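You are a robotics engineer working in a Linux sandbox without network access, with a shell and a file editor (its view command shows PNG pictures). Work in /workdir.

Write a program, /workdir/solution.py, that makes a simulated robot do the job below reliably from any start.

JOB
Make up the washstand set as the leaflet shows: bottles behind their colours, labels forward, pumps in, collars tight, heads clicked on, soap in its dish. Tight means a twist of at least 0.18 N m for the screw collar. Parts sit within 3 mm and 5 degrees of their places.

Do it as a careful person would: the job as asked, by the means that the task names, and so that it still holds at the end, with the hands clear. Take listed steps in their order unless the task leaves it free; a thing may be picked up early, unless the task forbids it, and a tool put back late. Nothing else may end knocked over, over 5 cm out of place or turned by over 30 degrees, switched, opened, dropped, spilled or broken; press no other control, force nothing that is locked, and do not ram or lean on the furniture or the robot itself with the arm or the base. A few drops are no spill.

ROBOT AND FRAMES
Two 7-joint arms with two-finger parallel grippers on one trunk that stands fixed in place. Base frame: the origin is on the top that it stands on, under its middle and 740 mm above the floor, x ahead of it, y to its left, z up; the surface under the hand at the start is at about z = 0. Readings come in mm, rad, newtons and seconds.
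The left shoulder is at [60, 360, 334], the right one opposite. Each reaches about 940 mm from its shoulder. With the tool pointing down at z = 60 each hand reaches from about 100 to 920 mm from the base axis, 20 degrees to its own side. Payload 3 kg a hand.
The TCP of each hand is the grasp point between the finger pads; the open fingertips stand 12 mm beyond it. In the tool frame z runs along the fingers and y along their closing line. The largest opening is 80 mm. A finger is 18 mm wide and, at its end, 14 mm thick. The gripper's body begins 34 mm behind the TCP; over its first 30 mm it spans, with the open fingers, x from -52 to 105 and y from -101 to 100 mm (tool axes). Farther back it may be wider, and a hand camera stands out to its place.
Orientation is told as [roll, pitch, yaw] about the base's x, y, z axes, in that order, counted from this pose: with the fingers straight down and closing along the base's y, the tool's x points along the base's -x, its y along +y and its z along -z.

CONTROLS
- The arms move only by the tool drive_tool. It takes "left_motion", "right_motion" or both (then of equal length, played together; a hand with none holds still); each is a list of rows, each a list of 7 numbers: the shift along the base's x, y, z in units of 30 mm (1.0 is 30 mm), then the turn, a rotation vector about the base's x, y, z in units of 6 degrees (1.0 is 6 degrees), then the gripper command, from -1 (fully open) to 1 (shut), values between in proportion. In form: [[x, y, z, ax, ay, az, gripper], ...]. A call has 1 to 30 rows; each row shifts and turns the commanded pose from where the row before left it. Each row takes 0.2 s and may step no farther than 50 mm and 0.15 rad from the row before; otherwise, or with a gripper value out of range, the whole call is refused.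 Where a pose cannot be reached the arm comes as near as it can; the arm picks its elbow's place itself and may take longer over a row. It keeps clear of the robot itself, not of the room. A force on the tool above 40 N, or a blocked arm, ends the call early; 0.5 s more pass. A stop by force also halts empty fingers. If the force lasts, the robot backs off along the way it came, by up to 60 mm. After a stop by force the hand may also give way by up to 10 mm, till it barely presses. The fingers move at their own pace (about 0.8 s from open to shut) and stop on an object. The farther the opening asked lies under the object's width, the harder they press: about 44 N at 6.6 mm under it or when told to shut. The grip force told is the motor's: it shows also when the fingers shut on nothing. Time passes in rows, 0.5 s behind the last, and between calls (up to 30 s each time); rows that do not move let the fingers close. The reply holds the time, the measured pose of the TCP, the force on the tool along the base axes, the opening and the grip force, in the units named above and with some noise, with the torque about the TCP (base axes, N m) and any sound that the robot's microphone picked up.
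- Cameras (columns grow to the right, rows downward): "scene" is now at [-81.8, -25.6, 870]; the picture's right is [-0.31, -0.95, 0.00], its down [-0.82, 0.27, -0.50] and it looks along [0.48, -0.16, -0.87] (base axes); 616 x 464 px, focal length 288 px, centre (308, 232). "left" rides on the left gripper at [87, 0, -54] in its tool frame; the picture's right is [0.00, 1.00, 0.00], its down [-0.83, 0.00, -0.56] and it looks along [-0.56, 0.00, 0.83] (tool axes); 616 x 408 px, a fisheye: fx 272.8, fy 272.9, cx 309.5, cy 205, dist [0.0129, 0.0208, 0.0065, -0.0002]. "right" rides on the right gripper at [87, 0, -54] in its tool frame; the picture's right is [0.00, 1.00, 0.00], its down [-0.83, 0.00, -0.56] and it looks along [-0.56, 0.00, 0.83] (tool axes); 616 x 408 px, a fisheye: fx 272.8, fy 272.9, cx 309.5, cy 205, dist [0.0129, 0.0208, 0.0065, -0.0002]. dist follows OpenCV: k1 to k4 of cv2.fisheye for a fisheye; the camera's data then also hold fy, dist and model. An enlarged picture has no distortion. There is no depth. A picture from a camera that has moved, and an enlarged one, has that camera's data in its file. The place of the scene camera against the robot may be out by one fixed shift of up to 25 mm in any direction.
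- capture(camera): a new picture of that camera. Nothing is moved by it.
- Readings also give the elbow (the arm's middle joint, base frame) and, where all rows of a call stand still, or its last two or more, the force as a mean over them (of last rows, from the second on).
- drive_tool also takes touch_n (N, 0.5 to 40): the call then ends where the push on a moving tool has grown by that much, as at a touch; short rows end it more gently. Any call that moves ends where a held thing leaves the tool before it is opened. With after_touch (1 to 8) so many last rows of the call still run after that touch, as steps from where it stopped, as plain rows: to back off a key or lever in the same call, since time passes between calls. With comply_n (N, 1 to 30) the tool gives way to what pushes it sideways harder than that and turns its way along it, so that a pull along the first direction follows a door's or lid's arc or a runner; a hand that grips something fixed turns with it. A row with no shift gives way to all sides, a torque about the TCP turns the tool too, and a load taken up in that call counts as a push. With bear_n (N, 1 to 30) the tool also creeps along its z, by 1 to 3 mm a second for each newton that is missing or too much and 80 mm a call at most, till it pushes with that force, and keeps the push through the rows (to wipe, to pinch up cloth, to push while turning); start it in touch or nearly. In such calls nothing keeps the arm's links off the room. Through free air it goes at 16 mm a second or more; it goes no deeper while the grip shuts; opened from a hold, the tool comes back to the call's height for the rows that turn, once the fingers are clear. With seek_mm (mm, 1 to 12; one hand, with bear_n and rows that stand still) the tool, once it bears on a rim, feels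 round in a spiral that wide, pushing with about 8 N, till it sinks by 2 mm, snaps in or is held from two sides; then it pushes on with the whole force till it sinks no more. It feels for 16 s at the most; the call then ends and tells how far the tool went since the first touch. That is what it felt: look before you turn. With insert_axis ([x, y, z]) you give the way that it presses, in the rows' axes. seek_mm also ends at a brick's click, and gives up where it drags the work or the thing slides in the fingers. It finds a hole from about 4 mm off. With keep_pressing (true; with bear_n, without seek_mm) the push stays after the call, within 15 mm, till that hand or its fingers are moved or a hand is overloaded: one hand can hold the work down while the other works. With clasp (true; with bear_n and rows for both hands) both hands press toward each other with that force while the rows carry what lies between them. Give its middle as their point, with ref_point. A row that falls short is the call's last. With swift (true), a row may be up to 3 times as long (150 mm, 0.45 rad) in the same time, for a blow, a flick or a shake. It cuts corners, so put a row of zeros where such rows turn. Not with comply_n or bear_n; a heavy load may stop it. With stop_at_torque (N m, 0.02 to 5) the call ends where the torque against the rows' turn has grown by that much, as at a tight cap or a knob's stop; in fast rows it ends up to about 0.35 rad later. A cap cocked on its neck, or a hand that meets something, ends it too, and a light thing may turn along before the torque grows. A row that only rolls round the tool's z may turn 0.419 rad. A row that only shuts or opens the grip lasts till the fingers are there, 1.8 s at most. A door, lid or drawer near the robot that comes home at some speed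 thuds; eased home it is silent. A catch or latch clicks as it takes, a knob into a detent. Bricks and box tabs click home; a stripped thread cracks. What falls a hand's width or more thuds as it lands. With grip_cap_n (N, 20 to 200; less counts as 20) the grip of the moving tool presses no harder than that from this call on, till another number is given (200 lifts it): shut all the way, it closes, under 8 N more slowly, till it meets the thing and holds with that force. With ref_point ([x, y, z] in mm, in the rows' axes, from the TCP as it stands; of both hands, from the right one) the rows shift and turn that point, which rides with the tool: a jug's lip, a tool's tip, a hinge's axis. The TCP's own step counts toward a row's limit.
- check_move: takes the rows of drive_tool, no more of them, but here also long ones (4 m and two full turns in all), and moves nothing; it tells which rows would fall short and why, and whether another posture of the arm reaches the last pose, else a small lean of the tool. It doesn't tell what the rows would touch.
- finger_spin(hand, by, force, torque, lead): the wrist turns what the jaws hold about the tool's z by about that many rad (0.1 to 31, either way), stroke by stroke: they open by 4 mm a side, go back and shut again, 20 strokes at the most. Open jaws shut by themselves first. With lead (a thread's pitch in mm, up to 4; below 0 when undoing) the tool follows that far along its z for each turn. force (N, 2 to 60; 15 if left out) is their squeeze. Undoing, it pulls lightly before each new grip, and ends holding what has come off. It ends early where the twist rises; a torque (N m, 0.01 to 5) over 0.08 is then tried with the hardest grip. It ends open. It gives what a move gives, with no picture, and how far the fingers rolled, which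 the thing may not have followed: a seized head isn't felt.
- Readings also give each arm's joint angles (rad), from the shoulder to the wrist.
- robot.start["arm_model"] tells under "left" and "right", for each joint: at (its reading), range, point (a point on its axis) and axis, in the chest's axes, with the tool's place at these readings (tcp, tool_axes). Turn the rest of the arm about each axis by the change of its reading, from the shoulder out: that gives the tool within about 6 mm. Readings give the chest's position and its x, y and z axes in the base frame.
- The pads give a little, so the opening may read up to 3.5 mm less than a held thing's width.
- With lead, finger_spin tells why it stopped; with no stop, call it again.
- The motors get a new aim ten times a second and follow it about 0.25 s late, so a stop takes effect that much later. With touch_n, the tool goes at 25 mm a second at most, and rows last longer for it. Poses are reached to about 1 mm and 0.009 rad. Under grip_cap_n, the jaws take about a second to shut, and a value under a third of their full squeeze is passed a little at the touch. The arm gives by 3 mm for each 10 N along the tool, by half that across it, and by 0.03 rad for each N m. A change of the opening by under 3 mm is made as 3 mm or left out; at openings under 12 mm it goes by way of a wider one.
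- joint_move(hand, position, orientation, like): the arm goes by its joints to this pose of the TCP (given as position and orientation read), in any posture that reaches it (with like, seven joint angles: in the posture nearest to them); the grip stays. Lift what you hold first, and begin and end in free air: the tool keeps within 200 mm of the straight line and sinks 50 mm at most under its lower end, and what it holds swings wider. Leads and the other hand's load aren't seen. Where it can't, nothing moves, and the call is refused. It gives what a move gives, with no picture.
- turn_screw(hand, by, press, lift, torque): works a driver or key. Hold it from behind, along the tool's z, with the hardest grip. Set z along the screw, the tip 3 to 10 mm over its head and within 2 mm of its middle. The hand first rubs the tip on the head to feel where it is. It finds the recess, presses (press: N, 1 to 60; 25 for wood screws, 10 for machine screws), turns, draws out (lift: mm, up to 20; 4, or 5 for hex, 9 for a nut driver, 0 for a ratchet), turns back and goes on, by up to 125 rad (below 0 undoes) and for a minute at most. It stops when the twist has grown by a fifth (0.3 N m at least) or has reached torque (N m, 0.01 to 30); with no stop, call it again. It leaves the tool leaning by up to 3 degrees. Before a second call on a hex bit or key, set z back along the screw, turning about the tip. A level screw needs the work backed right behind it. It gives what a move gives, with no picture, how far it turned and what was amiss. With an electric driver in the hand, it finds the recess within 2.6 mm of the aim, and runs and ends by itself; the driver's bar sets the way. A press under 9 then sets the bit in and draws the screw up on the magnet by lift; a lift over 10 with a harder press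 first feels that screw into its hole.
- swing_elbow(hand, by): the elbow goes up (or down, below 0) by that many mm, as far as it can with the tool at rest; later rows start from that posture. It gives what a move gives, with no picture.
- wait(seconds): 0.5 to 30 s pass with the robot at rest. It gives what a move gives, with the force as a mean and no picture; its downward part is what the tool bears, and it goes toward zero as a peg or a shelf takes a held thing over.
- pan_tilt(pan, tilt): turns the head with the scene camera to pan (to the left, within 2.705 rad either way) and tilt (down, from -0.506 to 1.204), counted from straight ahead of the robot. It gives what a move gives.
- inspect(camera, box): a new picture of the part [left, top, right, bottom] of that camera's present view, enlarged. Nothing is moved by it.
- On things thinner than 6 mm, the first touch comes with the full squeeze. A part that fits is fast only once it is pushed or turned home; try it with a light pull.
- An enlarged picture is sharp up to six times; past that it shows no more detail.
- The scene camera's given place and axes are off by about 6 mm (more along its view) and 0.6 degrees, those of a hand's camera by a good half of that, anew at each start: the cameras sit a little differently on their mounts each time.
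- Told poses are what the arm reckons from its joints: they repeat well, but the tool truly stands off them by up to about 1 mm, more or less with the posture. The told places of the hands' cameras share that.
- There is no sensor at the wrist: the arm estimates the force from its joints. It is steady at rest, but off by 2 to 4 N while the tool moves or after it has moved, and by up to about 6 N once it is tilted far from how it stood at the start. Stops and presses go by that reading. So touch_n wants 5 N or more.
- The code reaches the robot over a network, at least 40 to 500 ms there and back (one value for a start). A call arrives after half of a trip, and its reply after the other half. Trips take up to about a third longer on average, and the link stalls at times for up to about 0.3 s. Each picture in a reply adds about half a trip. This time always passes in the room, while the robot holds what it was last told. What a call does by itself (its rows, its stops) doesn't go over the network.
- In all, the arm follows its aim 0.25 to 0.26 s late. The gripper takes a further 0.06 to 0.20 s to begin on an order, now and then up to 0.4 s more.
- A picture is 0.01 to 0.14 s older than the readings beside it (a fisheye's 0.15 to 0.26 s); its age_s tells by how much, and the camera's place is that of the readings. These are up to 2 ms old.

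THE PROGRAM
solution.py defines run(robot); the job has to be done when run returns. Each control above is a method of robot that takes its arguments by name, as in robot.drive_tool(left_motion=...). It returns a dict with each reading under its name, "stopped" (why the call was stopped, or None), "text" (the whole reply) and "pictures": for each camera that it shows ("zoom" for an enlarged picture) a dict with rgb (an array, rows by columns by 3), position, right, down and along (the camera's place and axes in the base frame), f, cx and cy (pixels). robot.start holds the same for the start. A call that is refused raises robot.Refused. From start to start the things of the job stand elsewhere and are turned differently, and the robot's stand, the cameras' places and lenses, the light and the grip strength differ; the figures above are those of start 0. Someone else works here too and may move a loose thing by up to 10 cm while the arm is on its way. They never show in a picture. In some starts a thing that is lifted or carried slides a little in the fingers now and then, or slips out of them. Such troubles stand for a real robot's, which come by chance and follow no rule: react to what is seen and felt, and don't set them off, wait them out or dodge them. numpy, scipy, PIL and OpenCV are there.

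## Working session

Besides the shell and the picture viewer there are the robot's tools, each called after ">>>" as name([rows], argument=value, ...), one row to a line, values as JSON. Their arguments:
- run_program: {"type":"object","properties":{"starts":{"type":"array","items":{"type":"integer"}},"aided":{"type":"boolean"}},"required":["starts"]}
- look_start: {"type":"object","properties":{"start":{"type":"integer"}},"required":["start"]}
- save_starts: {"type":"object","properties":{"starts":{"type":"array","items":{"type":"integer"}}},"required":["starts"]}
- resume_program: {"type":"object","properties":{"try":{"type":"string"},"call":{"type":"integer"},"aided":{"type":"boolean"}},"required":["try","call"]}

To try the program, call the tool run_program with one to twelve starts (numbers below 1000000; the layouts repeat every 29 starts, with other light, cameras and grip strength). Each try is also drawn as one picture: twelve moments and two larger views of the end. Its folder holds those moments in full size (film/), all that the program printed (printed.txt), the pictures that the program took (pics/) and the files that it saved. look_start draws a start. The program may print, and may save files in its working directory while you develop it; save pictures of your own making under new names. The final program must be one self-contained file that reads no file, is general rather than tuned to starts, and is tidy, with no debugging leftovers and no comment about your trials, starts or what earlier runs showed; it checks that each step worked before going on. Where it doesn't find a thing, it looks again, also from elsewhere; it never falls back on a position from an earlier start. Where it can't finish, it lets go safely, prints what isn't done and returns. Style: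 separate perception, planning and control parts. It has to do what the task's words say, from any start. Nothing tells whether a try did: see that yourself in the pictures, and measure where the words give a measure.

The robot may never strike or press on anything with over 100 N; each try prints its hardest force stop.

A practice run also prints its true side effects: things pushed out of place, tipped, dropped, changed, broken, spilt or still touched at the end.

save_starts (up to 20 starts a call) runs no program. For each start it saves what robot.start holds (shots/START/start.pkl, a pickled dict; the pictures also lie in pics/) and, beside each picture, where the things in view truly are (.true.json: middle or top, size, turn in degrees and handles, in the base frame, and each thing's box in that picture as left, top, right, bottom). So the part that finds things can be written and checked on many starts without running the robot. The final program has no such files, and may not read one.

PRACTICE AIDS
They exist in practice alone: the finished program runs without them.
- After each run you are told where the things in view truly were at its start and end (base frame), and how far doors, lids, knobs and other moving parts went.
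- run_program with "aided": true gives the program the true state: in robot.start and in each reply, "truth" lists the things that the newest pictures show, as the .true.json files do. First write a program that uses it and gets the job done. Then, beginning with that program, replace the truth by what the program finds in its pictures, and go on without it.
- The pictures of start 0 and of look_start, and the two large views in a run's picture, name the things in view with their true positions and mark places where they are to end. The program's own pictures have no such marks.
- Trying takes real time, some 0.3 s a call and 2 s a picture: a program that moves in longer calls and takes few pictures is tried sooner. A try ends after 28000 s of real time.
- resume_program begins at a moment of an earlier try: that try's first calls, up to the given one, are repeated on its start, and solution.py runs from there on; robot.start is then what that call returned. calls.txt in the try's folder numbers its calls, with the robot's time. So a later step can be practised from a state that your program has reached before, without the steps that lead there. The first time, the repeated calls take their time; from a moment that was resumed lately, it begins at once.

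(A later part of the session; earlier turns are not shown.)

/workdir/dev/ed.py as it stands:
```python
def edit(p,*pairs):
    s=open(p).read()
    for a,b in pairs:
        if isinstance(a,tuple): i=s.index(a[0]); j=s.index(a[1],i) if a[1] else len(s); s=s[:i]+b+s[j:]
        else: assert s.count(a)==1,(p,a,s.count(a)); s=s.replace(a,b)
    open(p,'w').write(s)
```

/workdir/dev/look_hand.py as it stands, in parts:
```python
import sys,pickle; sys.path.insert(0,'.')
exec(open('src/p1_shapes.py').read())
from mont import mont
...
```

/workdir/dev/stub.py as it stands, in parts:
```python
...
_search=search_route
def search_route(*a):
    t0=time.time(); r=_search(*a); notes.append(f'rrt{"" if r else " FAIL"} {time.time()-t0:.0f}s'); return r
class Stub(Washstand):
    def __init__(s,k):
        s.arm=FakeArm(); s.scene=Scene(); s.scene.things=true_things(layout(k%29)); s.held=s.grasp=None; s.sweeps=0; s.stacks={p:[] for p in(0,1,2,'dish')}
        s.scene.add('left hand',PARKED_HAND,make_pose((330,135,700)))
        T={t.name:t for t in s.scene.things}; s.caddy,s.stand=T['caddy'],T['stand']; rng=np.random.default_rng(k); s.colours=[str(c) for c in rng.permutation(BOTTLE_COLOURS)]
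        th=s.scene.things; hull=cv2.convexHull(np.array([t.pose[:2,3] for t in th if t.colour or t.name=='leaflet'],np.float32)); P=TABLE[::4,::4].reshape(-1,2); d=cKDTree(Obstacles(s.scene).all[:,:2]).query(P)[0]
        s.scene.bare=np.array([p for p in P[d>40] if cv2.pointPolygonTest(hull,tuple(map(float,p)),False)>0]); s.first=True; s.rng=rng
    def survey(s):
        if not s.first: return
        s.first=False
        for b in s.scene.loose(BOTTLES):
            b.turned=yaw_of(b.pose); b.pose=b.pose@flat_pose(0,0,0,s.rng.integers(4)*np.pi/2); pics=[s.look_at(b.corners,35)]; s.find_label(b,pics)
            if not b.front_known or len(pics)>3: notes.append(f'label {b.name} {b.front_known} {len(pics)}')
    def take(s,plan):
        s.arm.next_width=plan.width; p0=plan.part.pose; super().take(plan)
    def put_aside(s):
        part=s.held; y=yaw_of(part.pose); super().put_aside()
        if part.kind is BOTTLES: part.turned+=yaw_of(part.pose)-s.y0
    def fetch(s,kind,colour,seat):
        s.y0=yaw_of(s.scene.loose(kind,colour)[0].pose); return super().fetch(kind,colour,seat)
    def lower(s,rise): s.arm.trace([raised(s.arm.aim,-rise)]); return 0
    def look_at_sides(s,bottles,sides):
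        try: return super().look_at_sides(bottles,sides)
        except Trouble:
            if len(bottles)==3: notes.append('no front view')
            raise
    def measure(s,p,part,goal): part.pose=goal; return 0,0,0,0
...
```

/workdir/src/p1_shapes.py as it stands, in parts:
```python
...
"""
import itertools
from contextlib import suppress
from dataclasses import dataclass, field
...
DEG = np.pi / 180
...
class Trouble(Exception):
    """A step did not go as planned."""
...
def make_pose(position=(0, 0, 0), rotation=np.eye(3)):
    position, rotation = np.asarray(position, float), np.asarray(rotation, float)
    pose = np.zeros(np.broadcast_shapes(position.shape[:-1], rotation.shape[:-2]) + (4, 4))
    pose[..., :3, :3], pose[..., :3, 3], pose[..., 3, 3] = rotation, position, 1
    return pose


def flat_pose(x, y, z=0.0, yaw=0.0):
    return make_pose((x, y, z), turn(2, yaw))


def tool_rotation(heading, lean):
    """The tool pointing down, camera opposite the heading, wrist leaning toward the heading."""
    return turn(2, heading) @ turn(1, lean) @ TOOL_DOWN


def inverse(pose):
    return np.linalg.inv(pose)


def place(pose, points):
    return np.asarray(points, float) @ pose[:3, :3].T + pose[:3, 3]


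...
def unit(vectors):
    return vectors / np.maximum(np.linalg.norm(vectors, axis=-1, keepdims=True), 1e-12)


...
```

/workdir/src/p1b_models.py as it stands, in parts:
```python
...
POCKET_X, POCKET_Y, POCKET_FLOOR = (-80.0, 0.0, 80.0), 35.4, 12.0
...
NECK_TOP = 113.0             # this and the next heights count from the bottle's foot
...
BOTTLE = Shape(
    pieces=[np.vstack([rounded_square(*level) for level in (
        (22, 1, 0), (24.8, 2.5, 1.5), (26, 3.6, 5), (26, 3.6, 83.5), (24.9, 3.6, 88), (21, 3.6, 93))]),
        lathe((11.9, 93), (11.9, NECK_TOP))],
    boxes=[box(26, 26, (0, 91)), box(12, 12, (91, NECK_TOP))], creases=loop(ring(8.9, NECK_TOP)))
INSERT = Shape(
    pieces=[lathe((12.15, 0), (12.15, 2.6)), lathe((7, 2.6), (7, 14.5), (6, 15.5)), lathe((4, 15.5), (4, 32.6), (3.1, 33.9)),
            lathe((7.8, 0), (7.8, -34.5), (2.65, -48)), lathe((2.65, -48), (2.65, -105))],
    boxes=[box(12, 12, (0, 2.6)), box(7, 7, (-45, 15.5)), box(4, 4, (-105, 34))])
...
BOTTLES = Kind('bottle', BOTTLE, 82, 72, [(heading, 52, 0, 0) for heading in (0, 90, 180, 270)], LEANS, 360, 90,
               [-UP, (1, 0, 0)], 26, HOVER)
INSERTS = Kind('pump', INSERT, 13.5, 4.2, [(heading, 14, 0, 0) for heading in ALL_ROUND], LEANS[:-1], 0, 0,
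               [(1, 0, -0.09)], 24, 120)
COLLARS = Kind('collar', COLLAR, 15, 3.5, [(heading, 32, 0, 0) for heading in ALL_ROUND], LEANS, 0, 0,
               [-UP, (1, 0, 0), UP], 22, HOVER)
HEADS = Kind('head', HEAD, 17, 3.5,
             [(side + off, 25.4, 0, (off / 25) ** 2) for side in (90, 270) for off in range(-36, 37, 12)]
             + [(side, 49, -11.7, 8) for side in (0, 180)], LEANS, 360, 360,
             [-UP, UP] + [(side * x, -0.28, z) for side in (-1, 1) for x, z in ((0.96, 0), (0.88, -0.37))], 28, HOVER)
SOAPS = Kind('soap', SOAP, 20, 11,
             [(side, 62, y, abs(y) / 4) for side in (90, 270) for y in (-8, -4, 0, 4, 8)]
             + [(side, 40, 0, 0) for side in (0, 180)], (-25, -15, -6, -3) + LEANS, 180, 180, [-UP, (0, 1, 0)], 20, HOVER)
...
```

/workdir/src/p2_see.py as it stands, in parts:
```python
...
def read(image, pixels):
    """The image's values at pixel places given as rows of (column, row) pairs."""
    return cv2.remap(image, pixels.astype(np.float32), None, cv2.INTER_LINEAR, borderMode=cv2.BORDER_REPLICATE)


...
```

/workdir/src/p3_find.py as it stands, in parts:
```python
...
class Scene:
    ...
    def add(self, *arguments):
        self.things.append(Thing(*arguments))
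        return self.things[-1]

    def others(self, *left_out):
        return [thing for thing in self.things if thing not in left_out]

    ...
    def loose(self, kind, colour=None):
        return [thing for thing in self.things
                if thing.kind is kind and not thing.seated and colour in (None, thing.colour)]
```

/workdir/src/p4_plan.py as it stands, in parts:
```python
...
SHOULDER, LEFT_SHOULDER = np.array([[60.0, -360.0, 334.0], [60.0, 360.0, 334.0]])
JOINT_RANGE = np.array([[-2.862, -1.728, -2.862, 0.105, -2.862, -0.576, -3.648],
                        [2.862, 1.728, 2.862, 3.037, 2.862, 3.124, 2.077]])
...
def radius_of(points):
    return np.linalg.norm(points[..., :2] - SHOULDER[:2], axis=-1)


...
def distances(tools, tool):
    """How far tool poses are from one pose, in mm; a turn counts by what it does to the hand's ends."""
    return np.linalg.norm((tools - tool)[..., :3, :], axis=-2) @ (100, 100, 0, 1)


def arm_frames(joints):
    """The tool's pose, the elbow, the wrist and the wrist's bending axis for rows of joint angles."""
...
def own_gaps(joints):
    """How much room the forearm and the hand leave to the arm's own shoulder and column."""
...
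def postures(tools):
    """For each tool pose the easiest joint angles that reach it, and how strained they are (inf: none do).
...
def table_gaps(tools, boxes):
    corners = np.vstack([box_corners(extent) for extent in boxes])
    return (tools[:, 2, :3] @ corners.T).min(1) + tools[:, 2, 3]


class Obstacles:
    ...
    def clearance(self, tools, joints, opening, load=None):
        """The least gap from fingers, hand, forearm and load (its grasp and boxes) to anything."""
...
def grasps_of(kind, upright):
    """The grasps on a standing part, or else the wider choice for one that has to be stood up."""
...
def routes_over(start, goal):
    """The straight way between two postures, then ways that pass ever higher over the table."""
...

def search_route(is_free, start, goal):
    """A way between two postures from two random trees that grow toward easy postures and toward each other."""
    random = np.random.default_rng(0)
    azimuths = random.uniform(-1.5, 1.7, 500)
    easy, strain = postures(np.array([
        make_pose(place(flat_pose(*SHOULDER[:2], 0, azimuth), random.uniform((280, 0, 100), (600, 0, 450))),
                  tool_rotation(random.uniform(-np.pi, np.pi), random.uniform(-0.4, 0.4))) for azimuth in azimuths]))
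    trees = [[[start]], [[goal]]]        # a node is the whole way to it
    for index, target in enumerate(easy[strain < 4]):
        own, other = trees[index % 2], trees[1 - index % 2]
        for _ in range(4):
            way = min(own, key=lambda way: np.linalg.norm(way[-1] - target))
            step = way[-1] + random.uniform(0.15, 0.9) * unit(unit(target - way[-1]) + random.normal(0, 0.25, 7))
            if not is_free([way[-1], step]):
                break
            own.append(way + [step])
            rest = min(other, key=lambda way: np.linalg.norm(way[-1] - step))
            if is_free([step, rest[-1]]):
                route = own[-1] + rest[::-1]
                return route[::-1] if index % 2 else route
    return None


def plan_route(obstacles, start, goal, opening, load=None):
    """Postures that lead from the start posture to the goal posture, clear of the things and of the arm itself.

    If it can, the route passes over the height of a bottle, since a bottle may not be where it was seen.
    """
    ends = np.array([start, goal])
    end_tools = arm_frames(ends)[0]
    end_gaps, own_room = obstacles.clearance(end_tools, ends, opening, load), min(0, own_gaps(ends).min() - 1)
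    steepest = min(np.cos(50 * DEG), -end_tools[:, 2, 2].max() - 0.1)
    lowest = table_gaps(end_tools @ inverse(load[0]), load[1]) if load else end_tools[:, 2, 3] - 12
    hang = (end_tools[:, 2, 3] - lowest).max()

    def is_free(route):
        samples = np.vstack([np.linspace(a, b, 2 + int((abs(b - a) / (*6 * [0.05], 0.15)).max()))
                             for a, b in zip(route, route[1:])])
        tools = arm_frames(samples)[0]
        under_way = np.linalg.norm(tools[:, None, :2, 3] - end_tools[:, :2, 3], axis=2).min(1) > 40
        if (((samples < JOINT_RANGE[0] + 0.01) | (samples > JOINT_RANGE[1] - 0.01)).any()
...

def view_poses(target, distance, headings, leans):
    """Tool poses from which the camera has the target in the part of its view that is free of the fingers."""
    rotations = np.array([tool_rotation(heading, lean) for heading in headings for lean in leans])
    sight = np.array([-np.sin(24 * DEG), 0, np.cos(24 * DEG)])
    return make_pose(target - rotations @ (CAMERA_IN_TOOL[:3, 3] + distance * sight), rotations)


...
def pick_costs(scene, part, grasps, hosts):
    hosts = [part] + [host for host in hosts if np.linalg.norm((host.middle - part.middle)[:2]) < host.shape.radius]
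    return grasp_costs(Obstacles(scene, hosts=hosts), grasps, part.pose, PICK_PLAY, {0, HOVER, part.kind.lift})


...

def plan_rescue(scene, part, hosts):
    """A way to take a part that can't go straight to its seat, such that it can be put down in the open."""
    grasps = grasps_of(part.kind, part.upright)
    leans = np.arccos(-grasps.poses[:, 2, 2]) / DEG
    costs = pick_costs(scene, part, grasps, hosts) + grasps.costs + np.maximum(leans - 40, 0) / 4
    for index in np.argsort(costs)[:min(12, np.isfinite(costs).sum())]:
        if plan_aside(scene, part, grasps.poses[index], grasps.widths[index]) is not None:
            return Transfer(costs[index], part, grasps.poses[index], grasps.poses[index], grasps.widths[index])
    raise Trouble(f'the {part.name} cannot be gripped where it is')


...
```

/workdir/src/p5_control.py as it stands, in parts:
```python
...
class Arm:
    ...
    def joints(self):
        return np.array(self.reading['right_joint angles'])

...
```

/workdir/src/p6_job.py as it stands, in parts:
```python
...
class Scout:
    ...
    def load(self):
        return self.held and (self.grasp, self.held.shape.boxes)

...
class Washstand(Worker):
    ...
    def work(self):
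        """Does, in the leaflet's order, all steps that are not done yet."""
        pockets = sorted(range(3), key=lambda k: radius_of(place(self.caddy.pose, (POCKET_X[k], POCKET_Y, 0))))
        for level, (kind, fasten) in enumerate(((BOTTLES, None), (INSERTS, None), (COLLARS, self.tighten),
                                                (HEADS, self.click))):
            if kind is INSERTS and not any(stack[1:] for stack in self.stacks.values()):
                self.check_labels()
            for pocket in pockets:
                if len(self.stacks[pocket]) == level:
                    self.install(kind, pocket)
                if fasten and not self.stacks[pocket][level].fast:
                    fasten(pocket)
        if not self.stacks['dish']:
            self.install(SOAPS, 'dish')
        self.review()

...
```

View /workdir/tmp/a.png

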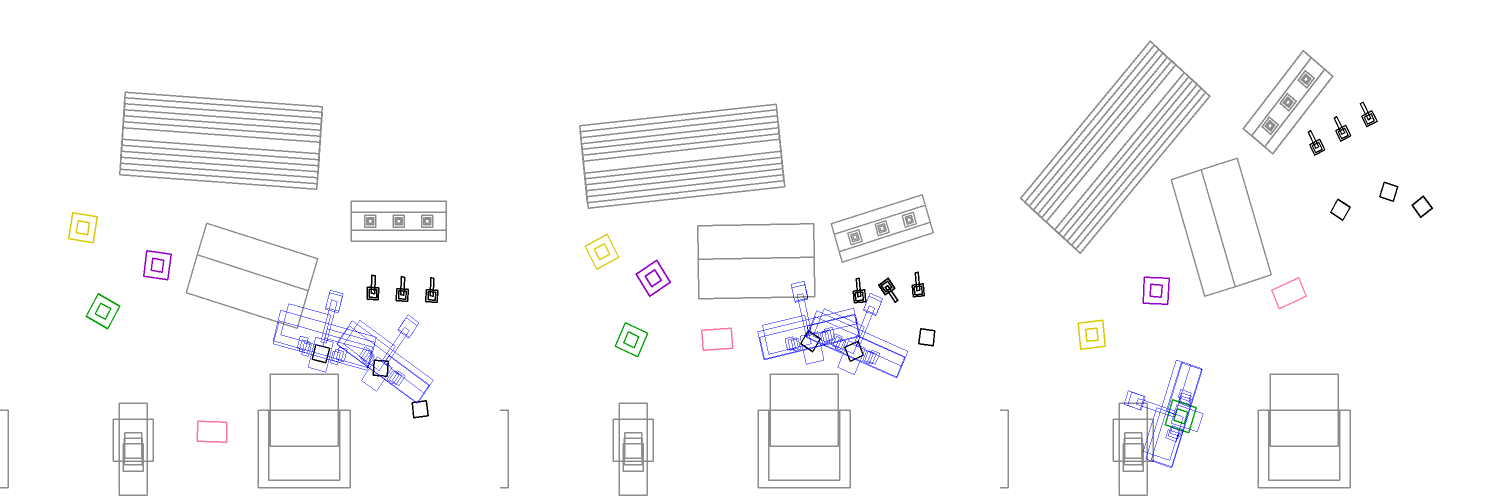

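```bash
cd /workdir && python3 - <<'E'
exec(open('dev/ed.py').read())
edit('src/p4_plan.py',
(("def search_route(","def view_poses("),'''def search_route(is_free, start, goal):
    """A way between two postures from two random trees that grow toward easy postures and toward each other."""
    random = np.random.default_rng(0)
    azimuths = random.uniform(-1.5, 1.7, 300)
    easy, strain = postures(np.array([
        make_pose(place(flat_pose(*SHOULDER[:2], 0, azimuth), random.uniform((280, 0, 100), (600, 0, 450))),
                  tool_rotation(random.uniform(-np.pi, np.pi), random.uniform(-0.4, 0.4))) for azimuth in azimuths]))
    trees = [[[start]], [[goal]]]        # a node is the whole way to it
    for index, target in enumerate(easy[strain < 4]):
        own, other = trees[index % 2], trees[1 - index % 2]
        for _ in range(4):
            way = min(own, key=lambda way: np.linalg.norm(way[-1] - target))
            step = way[-1] + random.uniform(0.15, 0.9) * unit(unit(target - way[-1]) + random.normal(0, 0.25, 7))
            if not is_free([way[-1], step]):
                break
            own.append(way + [step])
            rest = min(other, key=lambda way: np.linalg.norm(way[-1] - step))
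            if is_free([step, rest[-1]]):
                route = own[-1] + rest[::-1]
                return route[::-1] if index % 2 else route
    return None


def way_out(is_free, room, start):
    """Postures that lead out of a cramped one, by small random steps toward more room, height and ease."""
    def ease(joints):
        tools = arm_frames(joints)[0]
        return (np.minimum(room(tools, joints), 35) + 0.5 * np.minimum(own_gaps(joints), 35)
                + 0.25 * np.minimum(tools[:, 2, 3], 280) + 0.15 * np.minimum(radius_of(tools[:, :3, 3]), 360)
                - 40 * tools[:, 2, 2] - abs(joints[:, [2, 4]]) @ (5, 10))
    random, way, trend = np.random.default_rng(0), [start], np.zeros(7)
    for _ in range(30):
        steps = random.normal(0, 1, (40, 7)) * random.uniform(0.01, 0.1, (40, 1)) * (1, 1, 1, 1, 2, 2, 2)
        steps += random.uniform(0, 1.5, (40, 1)) * trend
        tries = np.clip(way[-1] + np.vstack([np.zeros(7), steps]), JOINT_RANGE[0] + 0.015, JOINT_RANGE[1] - 0.015)
        eases = ease(tries)
        best = next((index for index in np.argsort(-eases)[:6]
                     if eases[index] > eases[0] + 0.5 and is_free([way[-1], tries[index]])), None)
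        trend = trend / 2 if best is None else tries[best] - way[-1]
        if best is not None:
            way.append(tries[best])
    return way


def shortened(route, is_free):
    """The route without the postures that it can do without."""
    short = [0]
    while short[-1] < len(route) - 1:
        here = short[-1]
        fars = np.unique(np.geomspace(1, len(route) - 1 - here, 9).round().astype(int))[:0:-1] + here
        short.append(next((far for far in fars if is_free([route[here], route[far]])), here + 1))
    return [route[index] for index in short]


def plan_route(obstacles, start, goal, opening, load=None):
    """Postures that lead from the start posture to the goal posture, clear of the things and of the arm itself.

    If it can, the route passes over the height of a bottle, since a bottle may not be where it was seen.
    """
    def room(tools, joints):
        return obstacles.clearance(tools, joints, opening, load)
    ends = np.array([start, goal])
    end_tools = arm_frames(ends)[0]
    end_gaps, own_room = room(end_tools, ends), min(0, own_gaps(ends).min() - 1)
    steepest = min(np.cos(50 * DEG), -end_tools[:, 2, 2].max() - 0.1)
    lowest = table_gaps(end_tools @ inverse(load[0]), load[1]) if load else end_tools[:, 2, 3] - 12
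    hang = (end_tools[:, 2, 3] - lowest).max()

    def is_free(route):
        samples = np.vstack([np.linspace(a, b, 2 + int((abs(b - a) / (*6 * [0.05], 0.15)).max()))
                             for a, b in zip(route, route[1:])])
        tools = arm_frames(samples)[0]
        under_way = np.linalg.norm(tools[:, None, :2, 3] - end_tools[:, :2, 3], axis=2).min(1) > 40
        if (((samples < JOINT_RANGE[0] + 0.01) | (samples > JOINT_RANGE[1] - 0.01)).any()
                or own_gaps(samples).min() < own_room or -tools[:, 2, 2].max() < steepest
                or (tools[under_way, 2, 3] - hang < floor).any()):
            return False
        wanted = np.minimum(end_gaps, 0.7 * end_gaps) + margin / 300 * distances(tools[:, None], end_tools) - 2
        wanted = np.minimum(margin, wanted.min(1))
        return all((room(tools[part], samples[part]) >= wanted[part]).all() for part in (np.s_[2::6], np.s_[:]))

    for floor, margin in ((NECK_TOP + 12, 25), (0, 25), (0, 9)):
        route = next(filter(is_free, routes_over(start, goal)), None)
        if not route and not floor:
            out, home = (way_out(is_free, room, end) for end in ends)
            middle = next(filter(is_free, routes_over(out[-1], home[-1])), None) or search_route(is_free, out[-1], home[-1])
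            route = middle and out[:-1] + middle + home[-2::-1]
        if route:
            return shortened(route, is_free)
    raise Trouble('there is no free way for the arm')


'''),
("def plan_rescue(",'''def hemmed_in(scene, caddy):
    """The small loose parts that will be much harder to grip once the bottles stand in the caddy with their pumps."""
    def cost(state, part):
        grasps = grasps_of(part.kind, part.upright)
        return (pick_costs(state, part, grasps, []) + grasps.costs).min()
    later = copy.copy(scene)
    later.things = scene.others(*scene.loose(BOTTLES), *scene.loose(INSERTS))
    for x, (shape, height) in itertools.product(POCKET_X, ((BOTTLE, 0), (INSERT, NECK_TOP))):
        later.add('', shape, caddy.pose @ flat_pose(x, POCKET_Y, POCKET_FLOOR + height))
    return [part for kind in (COLLARS, HEADS, SOAPS) for part in scene.loose(kind)
            if cost(later, part) > max(12, cost(scene, part) + 2)]


def plan_rescue('''))
edit('src/p1_shapes.py',("import itertools\n","import copy\nimport itertools\n"))
edit('src/p6_job.py',("""        for level, (kind, fasten) in""","""        if not any(self.stacks.values()):
            for part in hemmed_in(self.scene, self.caddy):
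                self.take(plan_rescue(self.scene, part, []))
                self.put_aside()
        for level, (kind, fasten) in"""))
edit('dev/stub.py',("class Stub(","""_out=way_out
def way_out(*a):
    t0=time.time(); r=_out(*a); notes.append(f'out{len(r)}/{time.time()-t0:.0f}s'); return r
class Stub("""),("if part.kind is BOTTLES: part.turned","if part.kind is BOTTLES: part.turned"))
E
time dev/par.sh dev/stub.py 6 12 7 11 13 18 2>&1 | cut -c1-520 | tail -n 40
```

```text
6 85s 158 out8/1s; out8/0s; rrt FAIL 7s; out8/1s; out8/0s; rrt FAIL 9s; label green bottle False 2; out8/1s; out11/0s; rrt FAIL 9s; out8/1s; out11/0s; rrt 2s; out11/0s; out6/1s; rrt 2s; out8/1s; out12/1s; out12/1s; out11/1s; out9/1s; out9/1s; out8/1s; out8/1s; out3/1s; out9/1s; out9/1s; out10/1s
12 105s 277 out4/1s; out16/0s; out19/1s; out8/1s; aside collar [184. -72.   0.] 0; out6/1s; out9/0s; soap c23 l25; out5/1s; out14/0s; rrt FAIL 7s; out5/1s; out14/0s; rrt FAIL 8s; TROUBLE there is no free way for the arm; soap c38 l25; out5/1s; out14/0s; rrt FAIL 7s; out5/1s; out14/0s; rrt FAIL 8s; TROUBLE there is no free way for the arm; soap c53 l25; out5/1s; out14/0s; rrt FAIL 8s; out5/1s; out14/0s; rrt FAIL 9s; TROUBLE there is no free way for the arm; soap c68 l25; out5/1s; out14/0s; rrt FAIL 8s; out5/1s; out1
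7 78s 122 out6/1s; out7/0s; rrt FAIL 8s; out6/1s; out7/0s; rrt FAIL 9s; label green bottle False 2; out6/1s; out11/0s; rrt FAIL 8s; out6/1s; out11/0s; rrt FAIL 8s; out8/1s; out3/0s; aside green bottle [ 504. -504.    0.] 0
11 74s 281 out5/1s; out8/0s; rrt FAIL 8s; out5/1s; out8/0s; rrt FAIL 8s; label green bottle False 2; out5/1s; out13/1s; rrt FAIL 8s; out5/1s; out13/0s; rrt FAIL 9s; out5/1s; out10/1s; out10/1s; out7/1s; aside green bottle [232. -40.   0.] 0; soap c15 l15
13 73s 62 collar c15 l10; out14/1s; out19/1s; out19/1s; out5/1s; out5/1s; out18/1s; out18/1s; out10/1s; rrt 0s; aside soap [200. -72.   0.] 0; aside soap [200. -72.   0.] 0; aside soap [200. -72.   0.] 0; aside soap [200. -72.   0.] 0; TROUBLE the soap cannot be brought to its place; aside soap [200. -72.   0.] 0; aside soap [200. -72.   0.] 0; aside soap [200. -72.   0.] 0; aside soap [200. -72.   0.] 0; TROUBLE the soap cannot be brought to its place; aside soap [200. -72.   0.] 0; aside soap [200. -72.   0.] 0; 
18 67s 198 out4/1s; out12/0s; rrt FAIL 8s; out4/1s; out12/0s; rrt 2s; out12/0s; out6/1s; rrt FAIL 8s; out12/0s; out6/1s; rrt 6s; out11/1s; out12/1s
real	4m28.694s
user	7m32.725s
sys	0m2.168s
```

```bash
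cd /workdir && ls && wc -l src/* && cat dev/build.py && ls runs | tail -30
```

```text
dev
mont.py
pics
runs
shots
solution.py
src
src_v1
start0
tmp
   185 src/p1_shapes.py
   137 src/p1b_models.py
   263 src/p2_see.py
   240 src/p3_find.py
   481 src/p4_plan.py
   200 src/p5_control.py
   579 src/p6_job.py
  2085 total
"""build.py [final | extra files...]: joins the parts into solution.py"""
import sys,glob,re
parts=sorted(glob.glob('src/p*.py'),key=lambda f:f.split('/')[1].split('_')[0])
text=''.join(open(f).read() for f in parts)
if sys.argv[1:]==['final']:
    text=''.join(l for l in text.splitlines(True) if not l.lstrip().startswith("dbg"))
else:
    text+=''.join('\n\n'+open(f).read() for f in sys.argv[1:])+open('dev/rec.py').read()
compile(text,'solution.py','exec'); open('solution.py','w').write(text); print(len(text.splitlines()),'lines')
010_start6
010_start7
010_start8
010_start9
011_start10
011_start11
011_start12
011_start13
011_start14
011_start15
011_start16
011_start17
011_start18
011_start19
012_start0
013_start0
014_start0
014_start12
014_start13
014_start15
014_start3
014_start7
015_start1
015_start2
015_start3
015_start4
015_start5
015_start6
015_start7
015_start8
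```

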